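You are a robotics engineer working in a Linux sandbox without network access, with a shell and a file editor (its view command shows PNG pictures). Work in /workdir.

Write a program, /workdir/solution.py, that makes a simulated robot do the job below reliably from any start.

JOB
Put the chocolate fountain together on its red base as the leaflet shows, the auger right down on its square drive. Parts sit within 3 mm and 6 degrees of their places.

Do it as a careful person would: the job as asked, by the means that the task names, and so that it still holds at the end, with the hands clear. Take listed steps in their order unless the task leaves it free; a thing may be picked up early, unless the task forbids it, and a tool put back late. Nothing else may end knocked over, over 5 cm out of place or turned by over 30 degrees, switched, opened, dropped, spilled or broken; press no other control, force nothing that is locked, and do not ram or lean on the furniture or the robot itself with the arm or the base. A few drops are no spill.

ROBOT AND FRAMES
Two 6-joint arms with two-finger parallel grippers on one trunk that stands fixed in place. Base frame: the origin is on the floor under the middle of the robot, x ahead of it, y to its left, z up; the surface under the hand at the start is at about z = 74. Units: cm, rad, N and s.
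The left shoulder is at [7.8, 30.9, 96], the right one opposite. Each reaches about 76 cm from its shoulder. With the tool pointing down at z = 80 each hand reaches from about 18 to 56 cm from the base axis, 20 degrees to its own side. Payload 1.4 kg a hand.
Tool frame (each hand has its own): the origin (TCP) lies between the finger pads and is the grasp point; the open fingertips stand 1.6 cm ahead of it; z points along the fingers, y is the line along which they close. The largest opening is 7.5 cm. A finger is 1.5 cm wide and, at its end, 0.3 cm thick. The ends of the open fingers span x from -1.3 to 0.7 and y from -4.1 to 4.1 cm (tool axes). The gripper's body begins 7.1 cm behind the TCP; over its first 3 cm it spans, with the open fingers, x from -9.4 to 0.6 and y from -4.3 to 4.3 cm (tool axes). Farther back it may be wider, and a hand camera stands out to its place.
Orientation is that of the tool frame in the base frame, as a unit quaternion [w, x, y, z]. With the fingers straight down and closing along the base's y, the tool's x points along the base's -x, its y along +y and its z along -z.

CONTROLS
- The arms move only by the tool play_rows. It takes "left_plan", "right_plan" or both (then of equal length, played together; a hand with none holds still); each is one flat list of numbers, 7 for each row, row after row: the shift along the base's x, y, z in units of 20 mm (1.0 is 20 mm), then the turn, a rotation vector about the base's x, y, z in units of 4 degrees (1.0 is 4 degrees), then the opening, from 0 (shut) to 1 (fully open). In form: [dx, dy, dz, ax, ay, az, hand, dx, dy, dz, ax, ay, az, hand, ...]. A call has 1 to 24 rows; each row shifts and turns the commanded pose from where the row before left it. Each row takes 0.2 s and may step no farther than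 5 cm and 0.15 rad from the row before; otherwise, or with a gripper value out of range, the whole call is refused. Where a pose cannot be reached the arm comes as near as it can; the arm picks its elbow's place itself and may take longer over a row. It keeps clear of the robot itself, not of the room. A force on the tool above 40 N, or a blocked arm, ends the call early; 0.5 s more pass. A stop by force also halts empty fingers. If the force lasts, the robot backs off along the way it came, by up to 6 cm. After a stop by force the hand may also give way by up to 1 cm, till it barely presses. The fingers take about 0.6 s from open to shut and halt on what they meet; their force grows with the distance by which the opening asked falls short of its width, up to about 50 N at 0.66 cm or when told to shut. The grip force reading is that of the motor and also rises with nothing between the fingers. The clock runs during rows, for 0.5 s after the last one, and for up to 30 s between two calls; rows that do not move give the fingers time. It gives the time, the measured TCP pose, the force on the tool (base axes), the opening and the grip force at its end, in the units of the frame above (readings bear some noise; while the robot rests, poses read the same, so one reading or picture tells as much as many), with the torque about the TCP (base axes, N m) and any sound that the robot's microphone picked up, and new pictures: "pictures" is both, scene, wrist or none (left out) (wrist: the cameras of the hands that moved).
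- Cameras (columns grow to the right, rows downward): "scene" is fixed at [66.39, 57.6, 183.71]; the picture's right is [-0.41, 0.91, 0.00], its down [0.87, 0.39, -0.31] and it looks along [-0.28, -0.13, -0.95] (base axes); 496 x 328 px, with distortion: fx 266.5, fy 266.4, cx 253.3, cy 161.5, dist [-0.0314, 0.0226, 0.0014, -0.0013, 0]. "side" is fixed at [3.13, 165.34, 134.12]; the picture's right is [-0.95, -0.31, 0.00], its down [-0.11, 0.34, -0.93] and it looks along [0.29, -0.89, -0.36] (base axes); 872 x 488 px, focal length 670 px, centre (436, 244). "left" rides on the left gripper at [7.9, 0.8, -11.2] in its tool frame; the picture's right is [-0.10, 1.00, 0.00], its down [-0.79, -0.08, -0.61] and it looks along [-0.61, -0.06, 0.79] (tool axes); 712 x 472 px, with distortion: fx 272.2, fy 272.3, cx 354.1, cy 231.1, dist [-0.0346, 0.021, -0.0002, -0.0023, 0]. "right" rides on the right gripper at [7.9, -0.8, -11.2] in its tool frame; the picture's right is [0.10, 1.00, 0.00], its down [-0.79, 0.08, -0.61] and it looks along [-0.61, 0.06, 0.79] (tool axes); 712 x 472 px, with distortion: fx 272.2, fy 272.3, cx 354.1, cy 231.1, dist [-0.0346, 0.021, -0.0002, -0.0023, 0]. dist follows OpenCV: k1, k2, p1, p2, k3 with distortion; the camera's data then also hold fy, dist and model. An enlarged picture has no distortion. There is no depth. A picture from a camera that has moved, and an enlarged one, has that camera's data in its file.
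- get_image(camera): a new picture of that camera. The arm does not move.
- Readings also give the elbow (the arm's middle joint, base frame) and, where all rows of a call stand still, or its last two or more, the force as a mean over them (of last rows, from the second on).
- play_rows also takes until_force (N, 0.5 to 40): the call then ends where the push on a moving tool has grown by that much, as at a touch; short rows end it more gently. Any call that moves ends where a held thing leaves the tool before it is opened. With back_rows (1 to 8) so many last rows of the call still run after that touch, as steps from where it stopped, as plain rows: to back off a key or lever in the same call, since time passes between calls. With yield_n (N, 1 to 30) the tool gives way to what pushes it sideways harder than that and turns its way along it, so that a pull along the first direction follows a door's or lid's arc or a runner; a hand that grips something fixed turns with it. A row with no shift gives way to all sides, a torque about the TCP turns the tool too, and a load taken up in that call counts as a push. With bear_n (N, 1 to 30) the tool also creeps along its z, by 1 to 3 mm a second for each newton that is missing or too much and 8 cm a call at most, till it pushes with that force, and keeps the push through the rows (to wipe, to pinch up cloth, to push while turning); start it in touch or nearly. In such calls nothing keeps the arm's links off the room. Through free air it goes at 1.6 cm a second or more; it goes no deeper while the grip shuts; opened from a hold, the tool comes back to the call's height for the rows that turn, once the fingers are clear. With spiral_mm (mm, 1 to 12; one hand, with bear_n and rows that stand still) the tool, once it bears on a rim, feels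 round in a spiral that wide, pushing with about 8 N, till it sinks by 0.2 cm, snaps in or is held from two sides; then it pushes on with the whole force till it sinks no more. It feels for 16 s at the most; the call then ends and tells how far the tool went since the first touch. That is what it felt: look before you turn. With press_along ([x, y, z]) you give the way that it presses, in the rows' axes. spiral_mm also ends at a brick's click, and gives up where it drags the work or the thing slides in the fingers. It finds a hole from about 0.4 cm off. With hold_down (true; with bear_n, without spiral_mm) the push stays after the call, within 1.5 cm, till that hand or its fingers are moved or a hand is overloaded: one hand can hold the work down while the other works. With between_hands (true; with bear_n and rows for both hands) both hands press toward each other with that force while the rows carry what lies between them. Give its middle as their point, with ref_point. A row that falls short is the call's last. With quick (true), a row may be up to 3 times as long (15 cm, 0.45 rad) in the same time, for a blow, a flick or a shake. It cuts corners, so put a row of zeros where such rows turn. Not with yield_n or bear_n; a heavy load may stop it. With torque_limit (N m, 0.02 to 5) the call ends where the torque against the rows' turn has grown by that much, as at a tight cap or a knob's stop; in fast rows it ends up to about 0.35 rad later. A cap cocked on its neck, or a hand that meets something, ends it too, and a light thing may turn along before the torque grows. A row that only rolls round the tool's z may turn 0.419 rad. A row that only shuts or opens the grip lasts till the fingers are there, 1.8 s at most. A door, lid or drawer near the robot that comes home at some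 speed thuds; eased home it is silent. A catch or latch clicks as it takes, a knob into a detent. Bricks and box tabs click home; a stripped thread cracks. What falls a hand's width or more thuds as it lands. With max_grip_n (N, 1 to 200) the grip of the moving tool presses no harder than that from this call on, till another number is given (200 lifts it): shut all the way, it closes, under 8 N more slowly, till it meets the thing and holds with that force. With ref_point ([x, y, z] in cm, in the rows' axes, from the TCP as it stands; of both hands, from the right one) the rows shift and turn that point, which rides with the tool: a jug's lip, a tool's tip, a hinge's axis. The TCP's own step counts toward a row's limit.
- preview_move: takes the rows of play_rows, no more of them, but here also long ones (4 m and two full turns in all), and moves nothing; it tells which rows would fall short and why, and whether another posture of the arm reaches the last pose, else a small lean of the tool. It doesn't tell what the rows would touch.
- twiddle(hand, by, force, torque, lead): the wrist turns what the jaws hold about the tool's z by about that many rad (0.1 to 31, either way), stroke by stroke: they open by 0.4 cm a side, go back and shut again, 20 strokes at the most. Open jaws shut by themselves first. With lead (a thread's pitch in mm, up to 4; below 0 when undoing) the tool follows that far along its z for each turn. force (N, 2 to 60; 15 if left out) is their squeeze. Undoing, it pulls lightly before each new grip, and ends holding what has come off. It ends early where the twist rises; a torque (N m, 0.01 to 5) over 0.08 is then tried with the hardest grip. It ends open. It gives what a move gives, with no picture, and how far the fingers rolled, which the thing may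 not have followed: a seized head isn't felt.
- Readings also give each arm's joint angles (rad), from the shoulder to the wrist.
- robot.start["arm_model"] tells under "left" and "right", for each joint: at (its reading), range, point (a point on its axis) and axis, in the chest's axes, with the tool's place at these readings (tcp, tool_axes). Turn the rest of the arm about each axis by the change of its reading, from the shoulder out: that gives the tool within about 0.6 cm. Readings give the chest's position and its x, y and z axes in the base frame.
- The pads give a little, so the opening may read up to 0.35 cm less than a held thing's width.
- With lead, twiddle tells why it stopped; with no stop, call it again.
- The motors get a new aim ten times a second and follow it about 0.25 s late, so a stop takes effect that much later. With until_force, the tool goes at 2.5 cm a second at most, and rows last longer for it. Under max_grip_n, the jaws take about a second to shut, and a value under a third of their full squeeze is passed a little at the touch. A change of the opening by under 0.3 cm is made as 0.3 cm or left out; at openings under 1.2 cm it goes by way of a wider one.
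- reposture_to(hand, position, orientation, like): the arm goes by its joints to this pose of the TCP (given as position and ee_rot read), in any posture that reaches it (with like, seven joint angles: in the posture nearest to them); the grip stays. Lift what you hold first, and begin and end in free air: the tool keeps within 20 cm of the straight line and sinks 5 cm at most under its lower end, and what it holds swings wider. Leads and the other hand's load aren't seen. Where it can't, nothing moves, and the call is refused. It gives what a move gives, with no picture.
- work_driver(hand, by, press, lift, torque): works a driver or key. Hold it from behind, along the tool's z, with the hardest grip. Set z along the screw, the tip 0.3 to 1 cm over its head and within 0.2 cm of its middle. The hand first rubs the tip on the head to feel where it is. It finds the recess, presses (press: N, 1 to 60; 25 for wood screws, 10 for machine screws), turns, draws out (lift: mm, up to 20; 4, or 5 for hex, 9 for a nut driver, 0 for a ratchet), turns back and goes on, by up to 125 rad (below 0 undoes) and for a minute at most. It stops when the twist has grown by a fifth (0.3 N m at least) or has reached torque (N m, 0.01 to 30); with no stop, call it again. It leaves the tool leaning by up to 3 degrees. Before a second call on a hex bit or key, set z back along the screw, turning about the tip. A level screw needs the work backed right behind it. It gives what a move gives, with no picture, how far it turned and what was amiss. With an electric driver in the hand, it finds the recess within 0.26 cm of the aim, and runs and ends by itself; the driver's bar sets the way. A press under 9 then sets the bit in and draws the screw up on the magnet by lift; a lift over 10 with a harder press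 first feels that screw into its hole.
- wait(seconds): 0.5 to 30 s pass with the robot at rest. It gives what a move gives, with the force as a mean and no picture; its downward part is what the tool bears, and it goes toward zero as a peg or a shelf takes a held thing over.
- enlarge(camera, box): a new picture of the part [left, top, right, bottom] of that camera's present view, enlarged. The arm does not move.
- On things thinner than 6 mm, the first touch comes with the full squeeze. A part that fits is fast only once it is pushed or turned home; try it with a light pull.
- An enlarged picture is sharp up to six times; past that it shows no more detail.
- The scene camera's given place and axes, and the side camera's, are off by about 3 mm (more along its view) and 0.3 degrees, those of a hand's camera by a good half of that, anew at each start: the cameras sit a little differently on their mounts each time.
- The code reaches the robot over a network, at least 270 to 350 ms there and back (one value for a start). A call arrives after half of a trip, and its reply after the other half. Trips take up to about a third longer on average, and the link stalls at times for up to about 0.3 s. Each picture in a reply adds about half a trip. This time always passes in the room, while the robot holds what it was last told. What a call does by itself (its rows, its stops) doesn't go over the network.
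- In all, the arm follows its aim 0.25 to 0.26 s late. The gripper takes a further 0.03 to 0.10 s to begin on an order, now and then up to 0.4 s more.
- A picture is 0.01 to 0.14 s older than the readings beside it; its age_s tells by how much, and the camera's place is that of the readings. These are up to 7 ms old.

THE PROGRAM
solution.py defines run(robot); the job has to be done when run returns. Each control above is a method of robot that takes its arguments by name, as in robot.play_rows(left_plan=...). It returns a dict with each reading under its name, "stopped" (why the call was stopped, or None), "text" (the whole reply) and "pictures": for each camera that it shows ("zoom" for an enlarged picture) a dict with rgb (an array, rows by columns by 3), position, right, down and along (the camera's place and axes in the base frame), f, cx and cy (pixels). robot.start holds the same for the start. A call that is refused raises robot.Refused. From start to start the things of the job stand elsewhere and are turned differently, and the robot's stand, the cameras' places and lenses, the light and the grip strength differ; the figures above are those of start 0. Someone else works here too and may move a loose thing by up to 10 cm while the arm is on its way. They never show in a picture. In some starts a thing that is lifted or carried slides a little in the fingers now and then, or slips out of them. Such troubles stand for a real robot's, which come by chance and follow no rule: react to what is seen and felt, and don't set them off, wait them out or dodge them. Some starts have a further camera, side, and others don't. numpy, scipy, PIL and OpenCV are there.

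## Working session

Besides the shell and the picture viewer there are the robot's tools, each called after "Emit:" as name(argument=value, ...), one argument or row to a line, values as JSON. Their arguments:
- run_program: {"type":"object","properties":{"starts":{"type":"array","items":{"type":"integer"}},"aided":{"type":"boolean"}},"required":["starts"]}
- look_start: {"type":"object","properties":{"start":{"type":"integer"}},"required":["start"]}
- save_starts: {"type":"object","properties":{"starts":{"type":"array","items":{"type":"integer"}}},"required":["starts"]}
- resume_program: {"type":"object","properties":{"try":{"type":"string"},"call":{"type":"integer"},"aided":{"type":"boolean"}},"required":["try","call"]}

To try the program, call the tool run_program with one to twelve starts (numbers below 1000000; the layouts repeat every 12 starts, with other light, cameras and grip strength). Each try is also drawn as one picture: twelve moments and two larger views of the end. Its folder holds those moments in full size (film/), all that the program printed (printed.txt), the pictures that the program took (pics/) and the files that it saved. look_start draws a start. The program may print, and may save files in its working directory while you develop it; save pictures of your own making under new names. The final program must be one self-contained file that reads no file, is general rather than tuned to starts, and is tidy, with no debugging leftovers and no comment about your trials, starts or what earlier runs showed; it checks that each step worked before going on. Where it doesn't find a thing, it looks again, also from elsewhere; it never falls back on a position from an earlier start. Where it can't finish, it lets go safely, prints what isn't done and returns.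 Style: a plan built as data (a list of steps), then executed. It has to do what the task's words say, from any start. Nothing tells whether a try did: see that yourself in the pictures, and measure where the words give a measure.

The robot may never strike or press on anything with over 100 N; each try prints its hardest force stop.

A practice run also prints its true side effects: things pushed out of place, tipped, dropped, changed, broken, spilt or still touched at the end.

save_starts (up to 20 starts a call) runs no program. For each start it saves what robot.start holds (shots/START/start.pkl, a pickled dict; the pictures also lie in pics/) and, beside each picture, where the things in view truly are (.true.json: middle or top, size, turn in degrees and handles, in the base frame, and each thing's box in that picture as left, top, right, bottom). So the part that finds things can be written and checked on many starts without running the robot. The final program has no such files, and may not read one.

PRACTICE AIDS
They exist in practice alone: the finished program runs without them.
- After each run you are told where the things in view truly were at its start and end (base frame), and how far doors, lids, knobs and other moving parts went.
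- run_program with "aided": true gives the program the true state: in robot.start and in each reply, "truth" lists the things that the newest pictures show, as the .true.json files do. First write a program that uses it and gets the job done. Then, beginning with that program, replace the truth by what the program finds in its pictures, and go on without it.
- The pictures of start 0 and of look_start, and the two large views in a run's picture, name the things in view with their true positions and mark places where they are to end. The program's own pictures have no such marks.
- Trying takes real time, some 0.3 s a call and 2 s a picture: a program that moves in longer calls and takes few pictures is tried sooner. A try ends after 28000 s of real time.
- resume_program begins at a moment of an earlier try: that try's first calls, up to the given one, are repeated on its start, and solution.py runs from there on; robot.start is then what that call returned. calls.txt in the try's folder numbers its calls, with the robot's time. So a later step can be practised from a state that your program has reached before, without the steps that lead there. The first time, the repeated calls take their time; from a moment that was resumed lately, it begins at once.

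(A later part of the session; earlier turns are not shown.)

Emit:
run_program(
  starts=[1],
  aided=true,
)

```text
start 1: the program ran to its end; ended at 6 s after 10 calls; force stops 0; side effects: none; picture: runs/003_start1/film.png
truly, at the start (base frame, cm): fountain base middle [39.4, 45.4, 79.1], turned -92.0 degrees; fountain bowl middle [30.4, 72.4, 76.1], turned -60.0 degrees; fountain auger middle [29.4, 15.2, 83.2], turned -85.0 degrees; fountain tower middle [26.4, 44.2, 81.7], turned -3.0 degrees; large fountain tier middle [47.8, 27.0, 75.6], turned -76.0 degrees; middle fountain tier middle [43.0, 4.1, 75.6], turned 27.0 degrees; small fountain tier middle [52.1, 60.4, 75.6], turned -82.0 degrees; fountain crown middle [54.1, 41.2, 75.3], turned 168.0 degrees; peg board middle [28.9, 20.1, 75.1], turned -85.0 degrees
truly, at the end (base frame, cm): fountain base middle [39.4, 45.4, 79.1], turned -92.0 degrees; fountain bowl middle [30.4, 72.4, 76.1], turned -60.0 degrees; fountain auger middle [29.4, 15.2, 83.2], turned -85.0 degrees; fountain tower middle [26.4, 44.2, 81.7], turned -3.0 degrees; large fountain tier middle [47.8, 27.0, 75.6], turned -76.0 degrees; middle fountain tier middle [43.0, 4.1, 75.6], turned 27.0 degrees; small fountain tier middle [52.1, 60.4, 75.6], turned -82.0 degrees; fountain crown middle [54.1, 41.2, 75.3], turned 168.0 degrees; peg board middle [28.9, 20.1, 75.1], turned -85.0 degrees
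': 0.016, 'rgb': (488, 872, 3)}
6.10 times; it has an f, cx and cy of its own
{'position': array([-51.77, 138.65, 140.94]), 'right': array([-0.7114, -0.7028,  0.    ]), 'down': array([-0.2747,  0.2781, -0.9204]), 'along': array([ 0.6469, -0.6548, -0.3909]), 'f': 3271.5, 'cx': 1246.1, 'cy': 409.9, 'age_s': 0.023, 'rgb': (488, 872, 3)}
4.88 times; it has an f, cx and cy of its own
{'position': array([-51.77, 138.65, 140.94]), 'right': array([-0.7114, -0.7028,  0.    ]), 'down': array([-0.2747,  0.2781, -0.9204]), 'along': array([ 0.6469, -0.6548, -0.3909]), 'f': 3271.5, 'cx': 1514.5, 'cy': 19.5, 'age_s': 0.027, 'rgb': (488, 872, 3)}
4.88 times; it has an f, cx and cy of its own
{'position': array([-51.77, 138.65, 140.94]), 'right': array([-0.7114, -0.7028,  0.    ]), 'down': array([-0.2747,  0.2781, -0.9204]), 'along': array([ 0.6469, -0.6548, -0.3909]), 'f': 2974.1, 'cx': 1128.1, 'cy': 195.2, 'age_s': 0.02, 'rgb': (488, 872, 3)}
4.44 times; it has an f, cx and cy of its own
{'position': array([ -4.14,  48.45, 187.71]), 'right': array([-0.0957, -0.9954,  0.    ]), 'down': array([-0.9273,  0.0892, -0.3635]), 'along': array([ 0.3618, -0.0348, -0.9316]), 'f': 1090.6, 'cx': 565.8, 'cy': 417.8, 'age_s': 0.049, 'rgb': (324, 496, 3)}
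2.56 times; it has an f, cx and cy of its own
{'position': array([-51.77, 138.65, 140.94]), 'right': array([-0.7114, -0.7028,  0.    ]), 'down': array([-0.2747,  0.2781, -0.9204]), 'along': array([ 0.6469, -0.6548, -0.3909]), 'f': 3635.0, 'cx': 793.9, 'cy': -303.6, 'age_s': 0.04, 'rgb': (488, 872, 3)}
5.42 times; it has an f, cx and cy of its own
{'position': array([-51.77, 138.65, 140.94]), 'right': array([-0.7114, -0.7028,  0.    ]), 'down': array([-0.2747,  0.2781, -0.9204]), 'along': array([ 0.6469, -0.6548, -0.3909]), 'f': 3443.7, 'cx': 364.1, 'cy': 71.9, 'age_s': 0.04, 'rgb': (488, 872, 3)}
5.14 times; it has an f, cx and cy of its own
{'position': array([-51.77, 138.65, 140.94]), 'right': array([-0.7114, -0.7028,  0.    ]), 'down': array([-0.2747,  0.2781, -0.9204]), 'along': array([ 0.6469, -0.6548, -0.3909]), 'f': 2974.1, 'cx': -91.9, 'cy': 261.7, 'age_s': 0.017, 'rgb': (488, 872, 3)}
4.44 times; it has an f, cx and cy of its own
{'position': array([-51.77, 138.65, 140.94]), 'right': array([-0.7114, -0.7028,  0.    ]), 'down': array([-0.2747,  0.2781, -0.9204]), 'along': array([ 0.6469, -0.6548, -0.3909]), 'f': 4089.3, 'cx': 869.1, 'cy': 24.4, 'age_s': 0.041, 'rgb': (488, 872, 3)}
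6.10 times; it has an f, cx and cy of its own
```

```bash
cd /workdir; ls runs/003_start1 runs/003_start1/pics; cat runs/003_start1/calls.txt; cat > mont.py <<'EOF'
import sys, numpy as np
from PIL import Image, ImageDraw
def mont(files,out,cols=2,scale=1.0,label=True):
    ims=[Image.open(f).convert('RGB') for f in files]
    ims=[i.resize((int(i.width*scale),int(i.height*scale)),Image.LANCZOS) for i in ims]
    W=max(i.width for i in ims);H=max(i.height for i in ims)
    rows=(len(ims)+cols-1)//cols
    M=Image.new('RGB',(W*cols,H*rows))
    for k,i in enumerate(ims):
        if label: ImageDraw.Draw(i).text((3,3),files[k].split('/')[-1],fill=(255,255,0))
        M.paste(i,((k%cols)*W,(k//cols)*H))
    M.save(out)
if __name__=='__main__':
    mont(sys.argv[4:],sys.argv[1],int(sys.argv[2]),float(sys.argv[3]))
EOF
cd runs/003_start1/pics; python3 /workdir/mont.py /workdir/pics/m1.png 2 1 $(ls *zoom*.png | head -6); python3 /workdir/mont.py /workdir/pics/m2.png 2 1 $(ls *zoom*.png | tail -4)
```

```text
runs/003_start1:
calls.txt
film
film.png
pics
printed.txt
solution.py

runs/003_start1/pics:
000_left.json
000_left.png
000_right.json
000_right.png
000_scene.json
000_scene.png
000_side.json
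000_side.png
001_zoom.json
001_zoom.png
002_zoom.json
002_zoom.png
003_zoom.json
003_zoom.png
004_zoom.json
004_zoom.png
005_zoom.json
005_zoom.png
006_zoom.json
006_zoom.png
007_zoom.json
007_zoom.png
008_zoom.json
008_zoom.png
009_zoom.json
009_zoom.png
010_zoom.json
010_zoom.png
1 0.2 s enlarge
2 0.8 s enlarge
3 1.4 s enlarge
4 2.0 s enlarge
5 2.6 s enlarge
6 3.2 s enlarge
7 3.8 s enlarge
8 4.4 s enlarge
9 5.0 s enlarge
10 5.6 s enlarge
```

View /workdir/pics/m1.png

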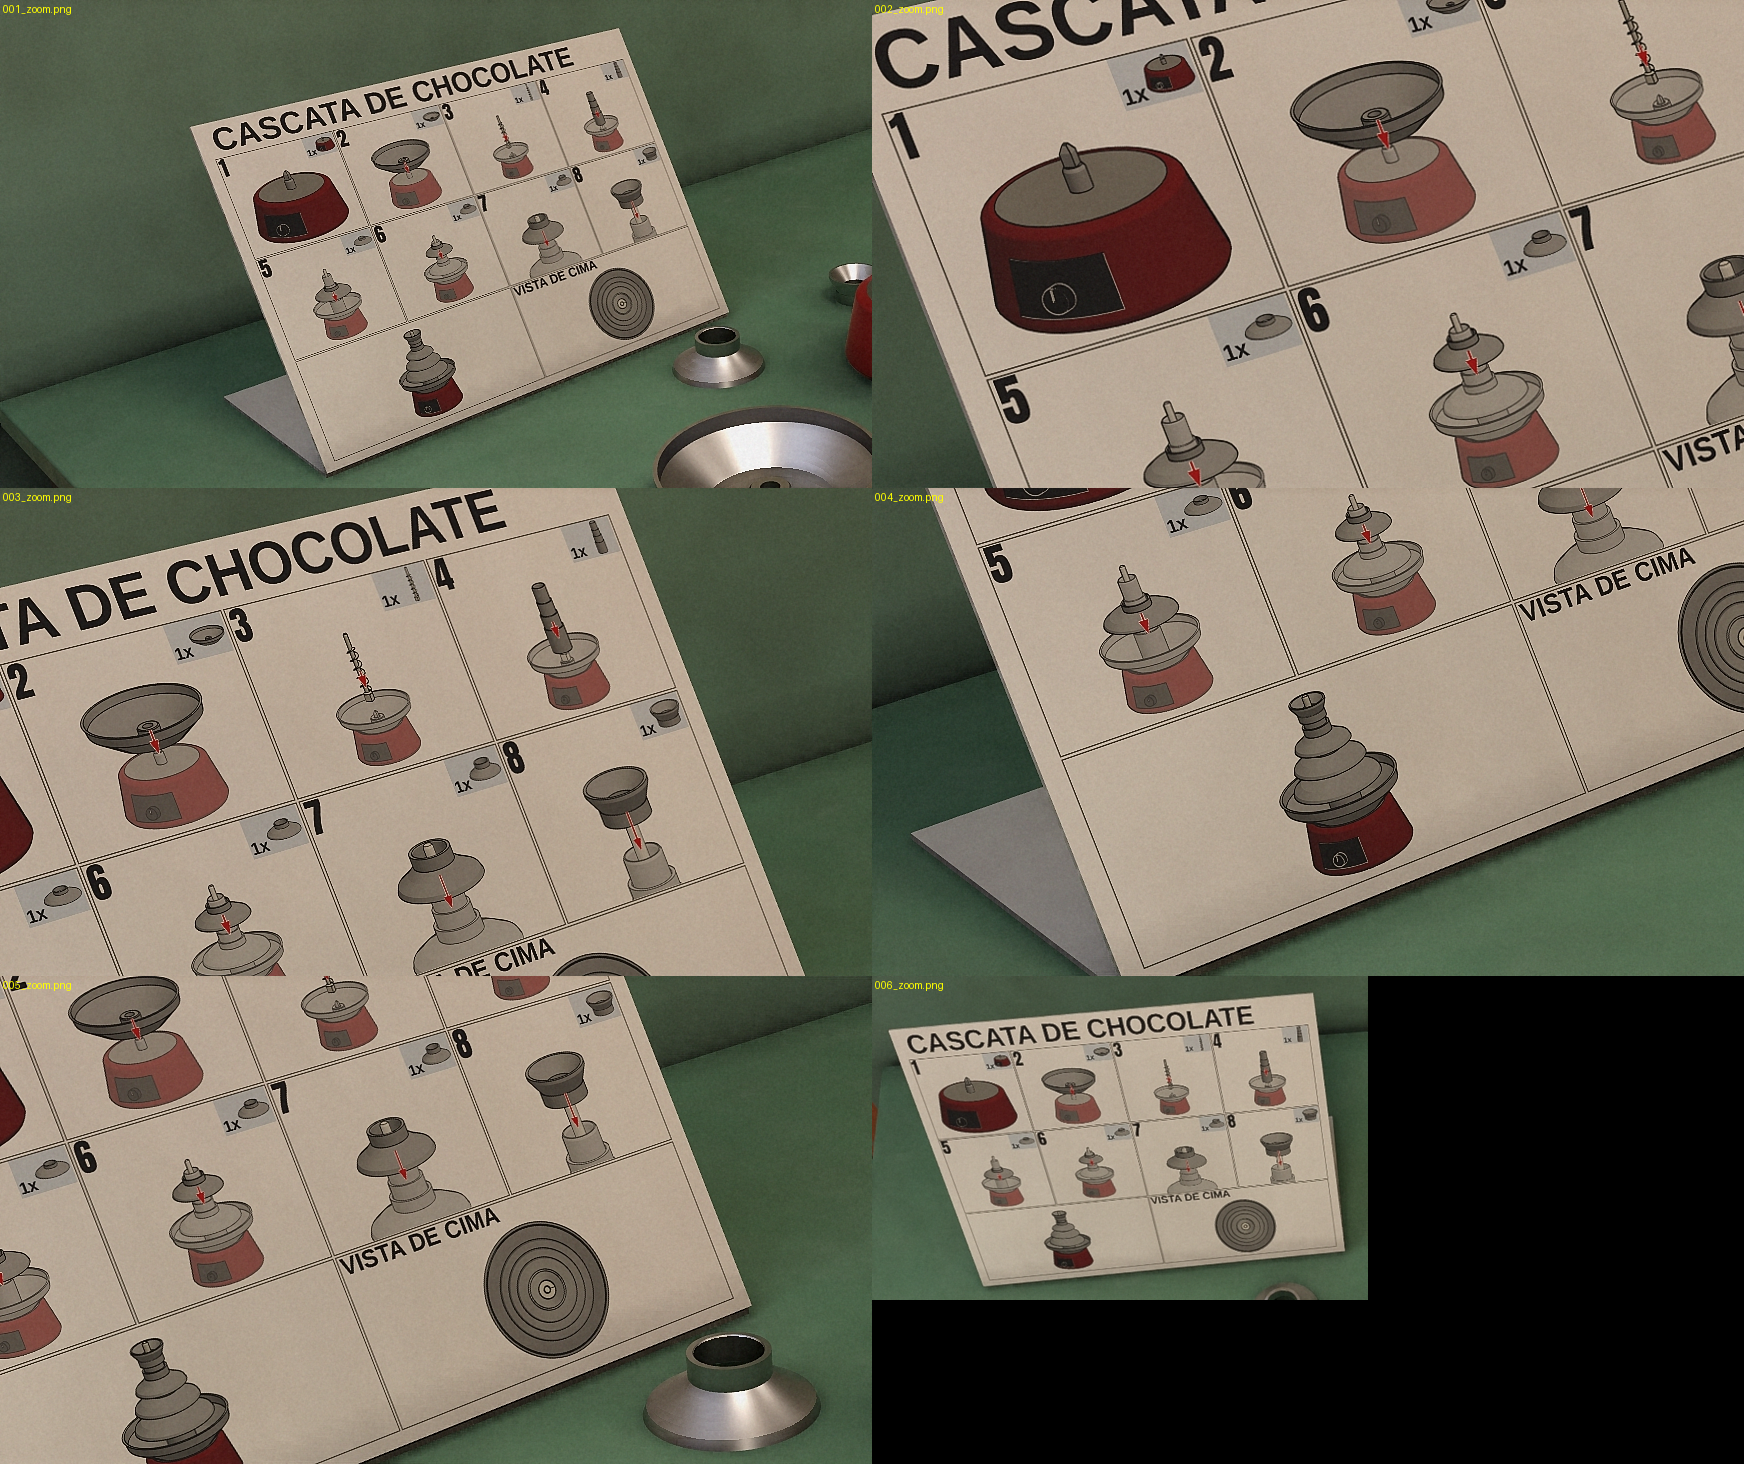

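View /workdir/pics/m2.png

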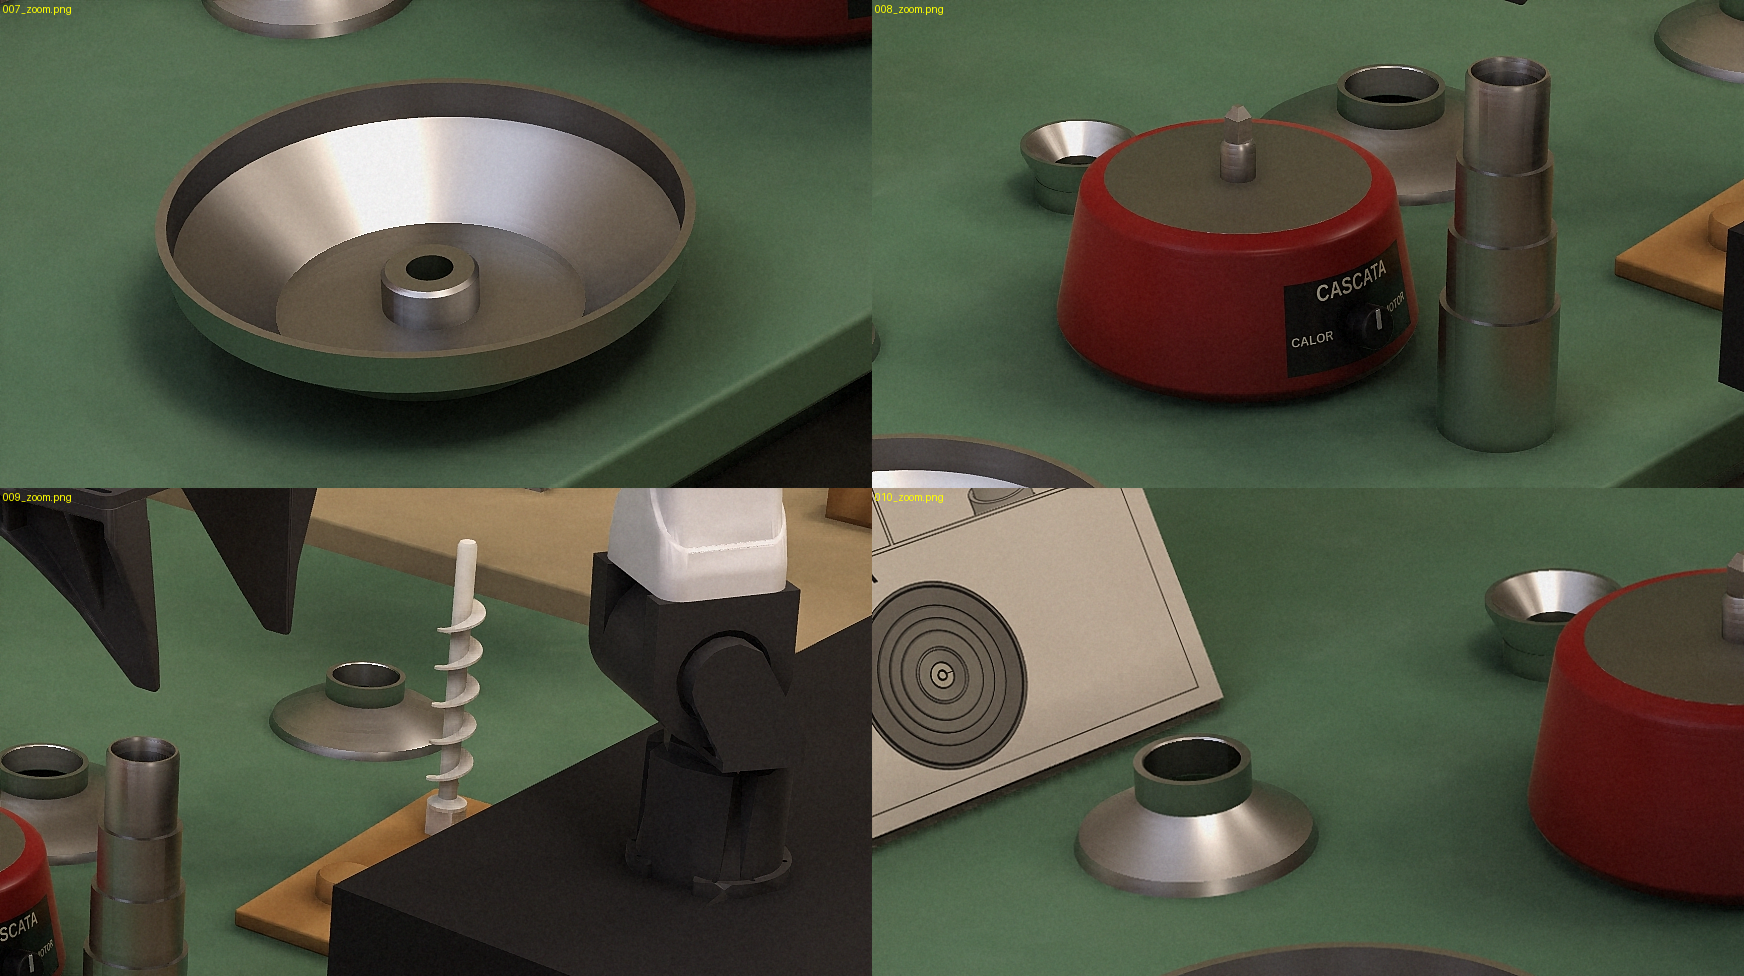

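Emit:
look_start(
  start=8,
)

```text
time_s: 0.0
left_position: [30.61, 12.77, 100.62]
left_ee_rot: [-0.005, 0.001, 1.0, -0.003]
left_wrist_force: [0.2, 0.4, -1.0]
left_moment: [-0.03, 0.02, 0.0]
left_width: 7.5
left_gripper_force: 0.0
left_joint angles: [0.531, 0.264, 0.0, 1.424, 1.461, 1.56, 0.529]
left_elbow: [13.6, 25.5, 121.51]
right_position: [31.45, -11.99, 98.54]
right_ee_rot: [0.01, -0.002, 1.0, -0.001]
right_wrist_force: [-0.5, 0.2, -0.5]
right_moment: [-0.02, 0.0, -0.04]
right_width: 7.5
right_gripper_force: 0.2
right_joint angles: [0.548, 0.279, 0.0, 1.482, 1.365, 1.583, 0.546]
right_elbow: [13.91, -25.21, 121.41]
chest position: [0.01, 0.0, 95.99]
chest axes: [[1.0, 0.0, 0.0], [0.0, 1.0, 0.0], [0.0, 0.0, 1.0]]
pictures: runs/004_start8/pics/000_scene.png, runs/004_start8/pics/000_right.png, runs/004_start8/pics/000_left.png, runs/004_start8/pics/000_side.png
```

Emit:
save_starts(
  starts=[12,13,14,15,16,17,18,19,20,21,22,23,32,44,56,68,80,92,104,116],
)

```text
shots/12: start.pkl, pics/000_scene.true.json, pics/000_right.true.json, pics/000_left.true.json, pics/000_side.true.json
shots/13: start.pkl, pics/000_scene.true.json, pics/000_right.true.json, pics/000_left.true.json, pics/000_side.true.json
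shots/14: start.pkl, pics/000_scene.true.json, pics/000_right.true.json, pics/000_left.true.json, pics/000_side.true.json
shots/15: start.pkl, pics/000_scene.true.json, pics/000_right.true.json, pics/000_left.true.json, pics/000_side.true.json
shots/16: start.pkl, pics/000_scene.true.json, pics/000_right.true.json, pics/000_left.true.json, pics/000_side.true.json
shots/17: start.pkl, pics/000_scene.true.json, pics/000_right.true.json, pics/000_left.true.json, pics/000_side.true.json
shots/18: start.pkl, pics/000_scene.true.json, pics/000_right.true.json, pics/000_left.true.json, pics/000_side.true.json
shots/19: start.pkl, pics/000_scene.true.json, pics/000_right.true.json, pics/000_left.true.json, pics/000_side.true.json
shots/20: start.pkl, pics/000_scene.true.json, pics/000_right.true.json, pics/000_left.true.json, pics/000_side.true.json
shots/21: start.pkl, pics/000_scene.true.json, pics/000_right.true.json, pics/000_left.true.json, pics/000_side.true.json
shots/22: start.pkl, pics/000_scene.true.json, pics/000_right.true.json, pics/000_left.true.json, pics/000_side.true.json
shots/23: start.pkl, pics/000_scene.true.json, pics/000_right.true.json, pics/000_left.true.json, pics/000_side.true.json
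shots/32: start.pkl, pics/000_scene.true.json, pics/000_right.true.json, pics/000_left.true.json, pics/000_side.true.json
shots/44: start.pkl, pics/000_scene.true.json, pics/000_right.true.json, pics/000_left.true.json, pics/000_side.true.json
shots/56: start.pkl, pics/000_scene.true.json, pics/000_right.true.json, pics/000_left.true.json, pics/000_side.true.json
shots/68: start.pkl, pics/000_scene.true.json, pics/000_right.true.json, pics/000_left.true.json, pics/000_side.true.json
shots/80: start.pkl, pics/000_scene.true.json, pics/000_right.true.json, pics/000_left.true.json, pics/000_side.true.json
shots/92: start.pkl, pics/000_scene.true.json, pics/000_right.true.json, pics/000_left.true.json, pics/000_side.true.json
shots/104: start.pkl, pics/000_scene.true.json, pics/000_right.true.json, pics/000_left.true.json, pics/000_side.true.json
shots/116: start.pkl, pics/000_scene.true.json, pics/000_right.true.json, pics/000_left.true.json, pics/000_side.true.json
```

```bash
cd /workdir; python3 -c "
import pickle, json, numpy as np,glob,os
L=sorted(int(os.path.basename(d)) for d in glob.glob('shots/*'))
for i in sorted(L,key=lambda i:(i%12,i)):
    s=pickle.load(open(f'shots/{i}/start.pkl','rb'))
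    t=json.load(open(f'shots/{i}/pics/000_scene.true.json'))
    T={x['name']:x for x in t['things']}
    p=s['pictures']['scene']
    print(i%12,i, s['left_position'], s['right_position'], len(s['pictures']),p['position'],p['f'], T.get('fountain base',{}).get('centre'), [T.get('fountain tower',{}).get(k) for k in ('centre','tilt')],len(T))
"
```

```text
0 0 [27.88, 42.77, 103.22] [27.34, 2.79, 98.48] 4 [ 66.39  57.6  183.71] 266.5 [38.1, 51.8, 79.1] [[22.8, 52.8, 81.7], 0] 9
0 12 [26.93, 29.17, 98.35] [39.74, -30.3, 88.45] 4 [ 18.29  67.53 194.68] 358.0 [38.0, 51.8, 79.1] [[22.7, 52.8, 81.7], 0] 15
1 1 [15.82, 53.87, 100.54] [27.57, 3.75, 98.56] 4 [ -4.14  48.45 187.71] 426.0 [39.4, 45.4, 79.1] [[26.4, 44.2, 81.7], 0] 9
1 13 [15.92, 53.82, 103.26] [27.15, 3.01, 98.63] 4 [  7.07  72.88 186.67] 380.2 [39.4, 45.4, 79.1] [[26.4, 44.2, 81.7], 0] 9
2 2 [30.55, 13.28, 101.1] [30.77, -13.43, 98.45] 4 [ 45.73  34.6  186.32] 347.9 [48.0, 9.7, 79.1] [[29.9, -6.7, 82.7], 0] 9
2 14 [27.1, 44.85, 98.24] [25.45, -10.52, 102.38] 4 [ 27.95  46.31 182.89] 371.6 [48.0, 9.7, 79.1] [[29.9, -6.7, 82.7], 0] 9
3 3 [30.49, 13.34, 98.5] [31.01, -12.22, 98.56] 4 [ 19.97  37.37 188.79] 426.0 [51.5, 6.5, 79.1] [[43.3, 17.0, 81.7], 0] 9
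3 15 [30.45, 14.08, 98.44] [33.72, -21.12, 98.5] 4 [ 35.23  44.02 189.6 ] 426.0 [51.5, 6.5, 79.1] [[43.3, 17.0, 81.7], 0] 9
4 4 [15.79, 54.59, 98.45] [27.34, 0.74, 98.67] 4 [ 12.38  29.83 189.49] 314.1 [37.8, 45.4, 79.1] [[30.1, 22.1, 82.7], 0] 9
4 16 [26.54, 35.92, 100.44] [27.51, 1.11, 98.57] 4 [-1.0000e-01  3.3230e+01  2.2263e+02] 426.0 [37.8, 45.4, 79.1] [[30.1, 22.1, 82.7], 0] 9
5 5 [26.47, 45.54, 100.78] [31.09, -11.81, 98.53] 4 [ 24.18  29.4  193.8 ] 392.9 [51.1, 6.6, 79.1] [[37.3, 11.7, 81.7], 0] 9
5 17 [31.86, 10.07, 98.58] [30.0, -14.22, 98.5] 4 [ 28.6   38.85 187.26] 426.0 [51.1, 6.6, 79.1] [[37.3, 11.7, 81.7], 0] 9
6 6 [26.48, 45.96, 98.34] [26.04, -9.0, 102.34] 4 [ 48.08  56.12 220.2 ] 426.0 [51.9, 10.7, 79.1] [[35.1, 4.7, 82.7], 0] 9
6 18 [29.48, 15.41, 103.02] [31.28, -12.44, 98.63] 4 [ 10.74  38.06 213.78] 426.0 [51.9, 10.7, 79.1] [[35.1, 4.7, 82.7], 0] 9
7 7 [26.26, 8.21, 98.49] [30.48, -13.49, 98.56] 4 [ 23.43  17.63 191.26] 337.1 [50.8, 9.1, 79.1] [[36.5, -10.5, 81.7], 0] 9
7 19 [30.2, 14.03, 98.51] [31.42, -11.88, 98.57] 4 [ 38.88  25.04 192.31] 371.2 [50.8, 9.1, 79.1] [[36.5, -10.5, 81.7], 0] 9
8 8 [30.61, 12.77, 100.62] [31.45, -11.99, 98.54] 4 [ 38.63  26.06 191.64] 390.6 [46.9, 8.8, 79.1] [[33.1, -24.3, 76.2], 94] 9
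8 20 [26.47, 46.15, 102.97] [31.04, -12.14, 98.55] 4 [ 22.32  29.99 193.62] 414.5 [46.9, 8.8, 79.1] [[33.1, -24.3, 76.2], 94] 9
8 32 [29.77, 15.52, 98.46] [29.84, -14.76, 100.84] 4 [ 45.76  38.2  189.17] 381.1 [46.9, 8.8, 79.1] [[33.1, -24.3, 76.2], 94] 9
8 44 [26.4, 46.1, 102.61] [31.32, -11.42, 98.57] 4 [ 14.54  31.25 191.35] 409.7 [46.9, 8.8, 79.1] [[33.1, -24.3, 76.2], 94] 9
8 56 [26.36, 46.16, 98.33] [24.85, -10.97, 102.69] 4 [ 10.84  39.49 225.7 ] 426.0 [46.9, 8.8, 79.1] [[33.1, -24.3, 76.2], 94] 9
8 68 [29.29, 15.1, 98.53] [31.72, -11.29, 98.55] 4 [ 24.13  30.16 224.66] 426.0 [46.9, 8.8, 79.1] [[33.1, -24.3, 76.2], 94] 9
8 80 [26.62, 46.04, 98.25] [29.89, -15.44, 98.46] 4 [ 40.4   30.04 195.86] 426.0 [46.9, 8.8, 79.1] [[33.1, -24.3, 76.2], 94] 9
8 92 [30.44, 13.34, 98.54] [29.72, -15.02, 98.51] 4 [ 34.03  26.97 190.89] 381.0 [46.9, 8.8, 79.1] [[33.1, -24.3, 76.2], 94] 9
8 104 [24.42, 11.5, 102.02] [31.28, -12.41, 98.54] 4 [ 40.87  17.15 193.07] 269.2 [46.9, 8.8, 79.1] [[33.1, -24.3, 76.2], 94] 9
8 116 [26.56, 45.96, 98.26] [29.42, -16.37, 98.47] 4 [  8.28  13.18 190.83] 319.3 [46.9, 8.8, 79.1] [[33.1, -24.3, 76.2], 94] 9
9 9 [31.16, 37.28, 98.46] [27.16, 2.59, 98.6] 4 [  0.33  22.83 215.28] 398.3 [40.2, 46.8, 79.1] [[31.0, 23.3, 82.7], 0] 9
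9 21 [31.81, 38.65, 98.45] [27.43, 2.43, 98.54] 4 [ -0.54  36.94 216.91] 426.0 [40.2, 46.8, 79.1] [[31.0, 23.3, 82.7], 0] 9
10 10 [30.86, 12.67, 98.56] [31.25, -12.22, 98.49] 4 [ 62.11   4.7  228.51] 413.0 [51.1, 6.9, 79.1] [[41.0, 17.0, 81.7], 0] 9
10 22 [31.14, 12.71, 98.51] [31.04, -12.09, 98.52] 4 [  8.27  41.57 218.  ] 426.0 [51.1, 6.9, 79.1] [[41.0, 17.0, 81.7], 0] 9
11 11 [27.04, 44.78, 100.68] [28.87, -17.15, 98.54] 4 [ 56.2   41.87 187.15] 397.4 [53.6, 8.4, 79.1] [[34.1, 10.3, 81.7], 0] 9
11 23 [27.02, 44.75, 98.24] [33.72, -20.88, 98.58] 4 [ 45.05  50.81 184.34] 399.8 [53.6, 8.4, 79.1] [[34.1, 10.3, 81.7], 0] 9
```

View /workdir/runs/004_start8/pics/000_right.png

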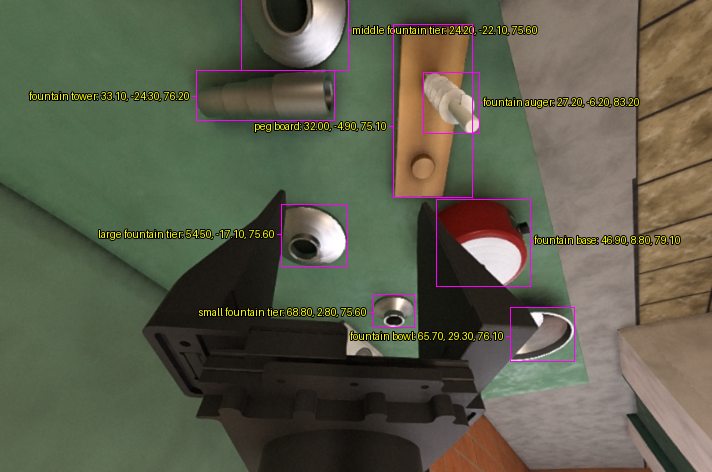

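View /workdir/runs/004_start8/pics/000_side.png

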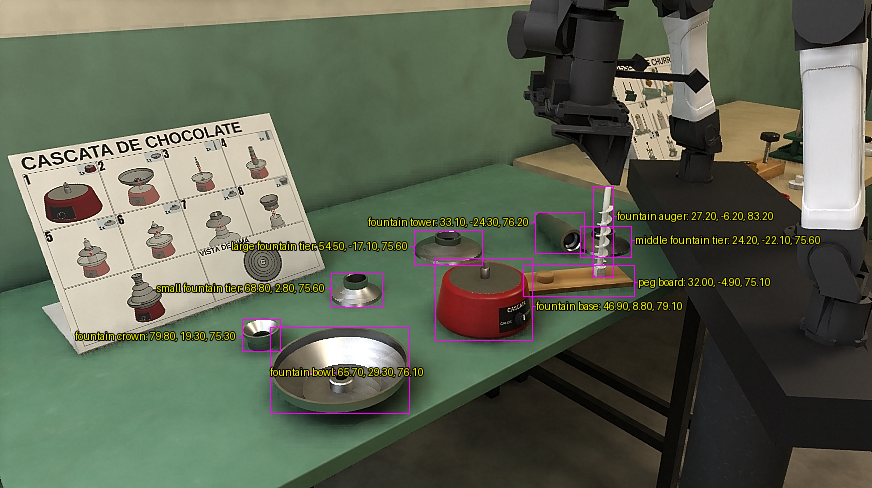

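```bash
cd /workdir; cat > solution.py <<'EOF'
import numpy as np, json
def proj(p,X):
    d=np.array(X)-p['position']; return np.array([p['cx']+p['f']*d@p['right']/(d@p['along']),p['cy']+p['f']*d@p['down']/(d@p['along'])])
def run(robot):
    s=robot.start
    print(s["truth"] if not isinstance(s["truth"],list) else s["truth"][:2])
    tr=s["truth"]
    p=s['pictures']['side']
    pts=[(t['name'],t['centre']) for t in tr if 'fountain' in t['name'] or 'peg' in t['name']]
    for n,c in pts:
        u=proj(p,c); w=140;h=78
        if 'auger' in n or 'tower' in n: w=230;h=130
        r=robot.enlarge(camera='side',box=[int(u[0]-w/2),int(u[1]-h/2),int(u[0]+w/2),int(u[1]+h/2)])
        print(n,c,r['text'])
    for side in ('left','right'):
        u=proj(p,np.array(s[side+'_position'])+[0,0,9]); w=300;h=200
        r=robot.enlarge(camera='side',box=[int(u[0]-w/2),max(0,int(u[1]-h/2)),int(u[0]+w/2),int(u[1]+h/2)])
    p=s['pictures']['right']
    for n,c in pts:
        if 'tower' in n or 'auger' in n:
            u=proj(p,c); w=180;h=120
            r=robot.enlarge(camera='right',box=[int(u[0]-w/2),max(0,int(u[1]-h/2)),int(u[0]+w/2),int(u[1]+h/2)])
            print(n,c,r['text'])
EOF
```

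```text
(no output)
```

Emit:
run_program(
  starts=[8,2],
  aided=true,
)

```text
start 8: the program ran to its end; ended at 7 s after 13 calls; force stops 0; side effects: none; picture: runs/006_start8/film.png
truly, at the start (base frame, cm): fountain base middle [46.9, 8.8, 79.1], turned -134.0 degrees; fountain bowl middle [65.7, 29.3, 76.1], turned 164.0 degrees; fountain auger middle [27.2, -6.2, 83.2], turned -164.0 degrees; fountain tower middle [33.1, -24.3, 76.2], turned 177.0 degrees; large fountain tier middle [54.5, -17.1, 75.6], turned 119.0 degrees; middle fountain tier middle [24.2, -22.1, 75.6], turned 136.0 degrees; small fountain tier middle [68.8, 2.8, 75.6], turned -6.0 degrees; fountain crown middle [79.8, 19.3, 75.3], turned -39.0 degrees; peg board middle [32.0, -4.9, 75.1], turned -164.0 degrees
truly, at the end (base frame, cm): fountain base middle [46.9, 8.8, 79.1], turned -134.0 degrees; fountain bowl middle [65.7, 29.3, 76.1], turned 164.0 degrees; fountain auger middle [27.2, -6.2, 83.2], turned -164.0 degrees; fountain tower middle [33.1, -24.3, 76.2], turned 177.0 degrees; large fountain tier middle [54.5, -17.1, 75.6], turned 119.0 degrees; middle fountain tier middle [24.2, -22.1, 75.6], turned 136.0 degrees; small fountain tier middle [68.8, 2.8, 75.6], turned -6.0 degrees; fountain crown middle [79.8, 19.3, 75.3], turned -39.0 degrees; peg board middle [32.0, -4.9, 75.1], turned -164.0 degrees
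[{'name': 'fountain base', 'centre': [46.9, 8.8, 79.1], 'size': [15.4, 16.2, 10.2], 'yaw': -134.0, 'tilt': 0, 'foot_top_z': [74.0, 84.2]}, {'name': 'fountain bowl', 'centre': [65.7, 29.3, 76.1], 'size': [17.9, 17.9, 4.1], 'yaw': 164.0, 'tilt': 0, 'foot_top_z': [74.0, 78.1]}]
fountain base [46.9, 8.8, 79.1] 6.23 times; it has an f, cx and cy of its own
fountain bowl [65.7, 29.3, 76.1] 6.23 times; it has an f, cx and cy of its own
fountain auger [27.2, -6.2, 83.2] 3.75 times; it has an f, cx and cy of its own
fountain tower [33.1, -24.3, 76.2] 3.75 times; it has an f, cx and cy of its own
large fountain tier [54.5, -17.1, 75.6] 6.23 times; it has an f, cx and cy of its own
middle fountain tier [24.2, -22.1, 75.6] 6.23 times; it has an f, cx and cy of its own
small fountain tier [68.8, 2.8, 75.6] 6.23 times; it has an f, cx and cy of its own
fountain crown [79.8, 19.3, 75.3] 6.23 times; it has an f, cx and cy of its own
peg board [32.0, -4.9, 75.1] 6.23 times; it has an f, cx and cy of its own
fountain auger [27.2, -6.2, 83.2] 3.86 times; it has an f, cx and cy of its own
fountain tower [33.1, -24.3, 76.2] 3.89 times; it has an f, cx and cy of its own

start 2: the program ran to its end; ended at 6 s after 13 calls; force stops 0; side effects: none; picture: runs/006_start2/film.png
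truly, at the start (base frame, cm): fountain base middle [48.0, 9.7, 79.1], turned -132.0 degrees; fountain bowl middle [64.5, 26.2, 76.1], turned 38.0 degrees; fountain auger middle [22.9, -8.3, 83.2], turned -146.0 degrees; fountain tower middle [29.9, -6.7, 82.7], turned -142.0 degrees; large fountain tier middle [55.5, -18.7, 75.6], turned 54.0 degrees; middle fountain tier middle [36.3, -24.3, 75.6], turned -126.0 degrees; small fountain tier middle [64.1, -6.4, 75.6], turned -42.0 degrees; fountain crown middle [76.1, 10.3, 75.3], turned 43.0 degrees; peg board middle [27.0, -5.4, 75.1], turned -146.0 degrees
truly, at the end (base frame, cm): fountain base middle [48.0, 9.7, 79.1], turned -132.0 degrees; fountain bowl middle [64.5, 26.2, 76.1], turned 38.0 degrees; fountain auger middle [22.9, -8.3, 83.2], turned -146.0 degrees; fountain tower middle [29.9, -6.7, 82.7], turned -142.0 degrees; large fountain tier middle [55.5, -18.7, 75.6], turned 54.0 degrees; middle fountain tier middle [36.3, -24.3, 75.6], turned -126.0 degrees; small fountain tier middle [64.1, -6.4, 75.6], turned -42.0 degrees; fountain crown middle [76.1, 10.3, 75.3], turned 43.0 degrees; peg board middle [27.0, -5.4, 75.1], turned -146.0 degrees
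[{'name': 'fountain base', 'centre': [48.0, 9.7, 79.1], 'size': [15.4, 16.2, 10.2], 'yaw': -132.0, 'tilt': 0, 'foot_top_z': [74.0, 84.2]}, {'name': 'fountain bowl', 'centre': [64.5, 26.2, 76.1], 'size': [17.9, 17.9, 4.1], 'yaw': 38.0, 'tilt': 0, 'foot_top_z': [74.0, 78.1]}]
fountain base [48.0, 9.7, 79.1] 6.23 times; it has an f, cx and cy of its own
fountain bowl [64.5, 26.2, 76.1] 6.23 times; it has an f, cx and cy of its own
fountain auger [22.9, -8.3, 83.2] 3.75 times; it has an f, cx and cy of its own
fountain tower [29.9, -6.7, 82.7] 3.75 times; it has an f, cx and cy of its own
large fountain tier [55.5, -18.7, 75.6] 6.23 times; it has an f, cx and cy of its own
middle fountain tier [36.3, -24.3, 75.6] 6.23 times; it has an f, cx and cy of its own
small fountain tier [64.1, -6.4, 75.6] 6.23 times; it has an f, cx and cy of its own
fountain crown [76.1, 10.3, 75.3] 6.23 times; it has an f, cx and cy of its own
peg board [27.0, -5.4, 75.1] 6.23 times; it has an f, cx and cy of its own
fountain auger [22.9, -8.3, 83.2] 3.88 times; it has an f, cx and cy of its own
fountain tower [29.9, -6.7, 82.7] 3.87 times; it has an f, cx and cy of its own
```

```bash
cd /workdir/runs/006_start8/pics; python3 /workdir/mont.py /workdir/pics/m1.png 2 1 001_zoom.png 003_zoom.png 010_zoom.png 011_zoom.png 012_zoom.png 013_zoom.png; cd ../../006_start2/pics;  python3 /workdir/mont.py /workdir/pics/m2.png 2 1 005_zoom.png 008_zoom.png 010_zoom.png 011_zoom.png
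```

```text
Traceback (most recent call last):
  File "/workdir/mont.py", line 14, in <module>
    mont(sys.argv[4:],sys.argv[1],int(sys.argv[2]),float(sys.argv[3]))
    ~~~~^^^^^^^^^^^^^^^^^^^^^^^^^^^^^^^^^^^^^^^^^^^^^^^^^^^^^^^^^^^^^^
  File "/workdir/mont.py", line 4, in mont
    ims=[Image.open(f).convert('RGB') for f in files]
         ~~~~~~~~~~^^^
FileNotFoundError: [Errno 2] No such file or directory: '011_zoom.png'
```

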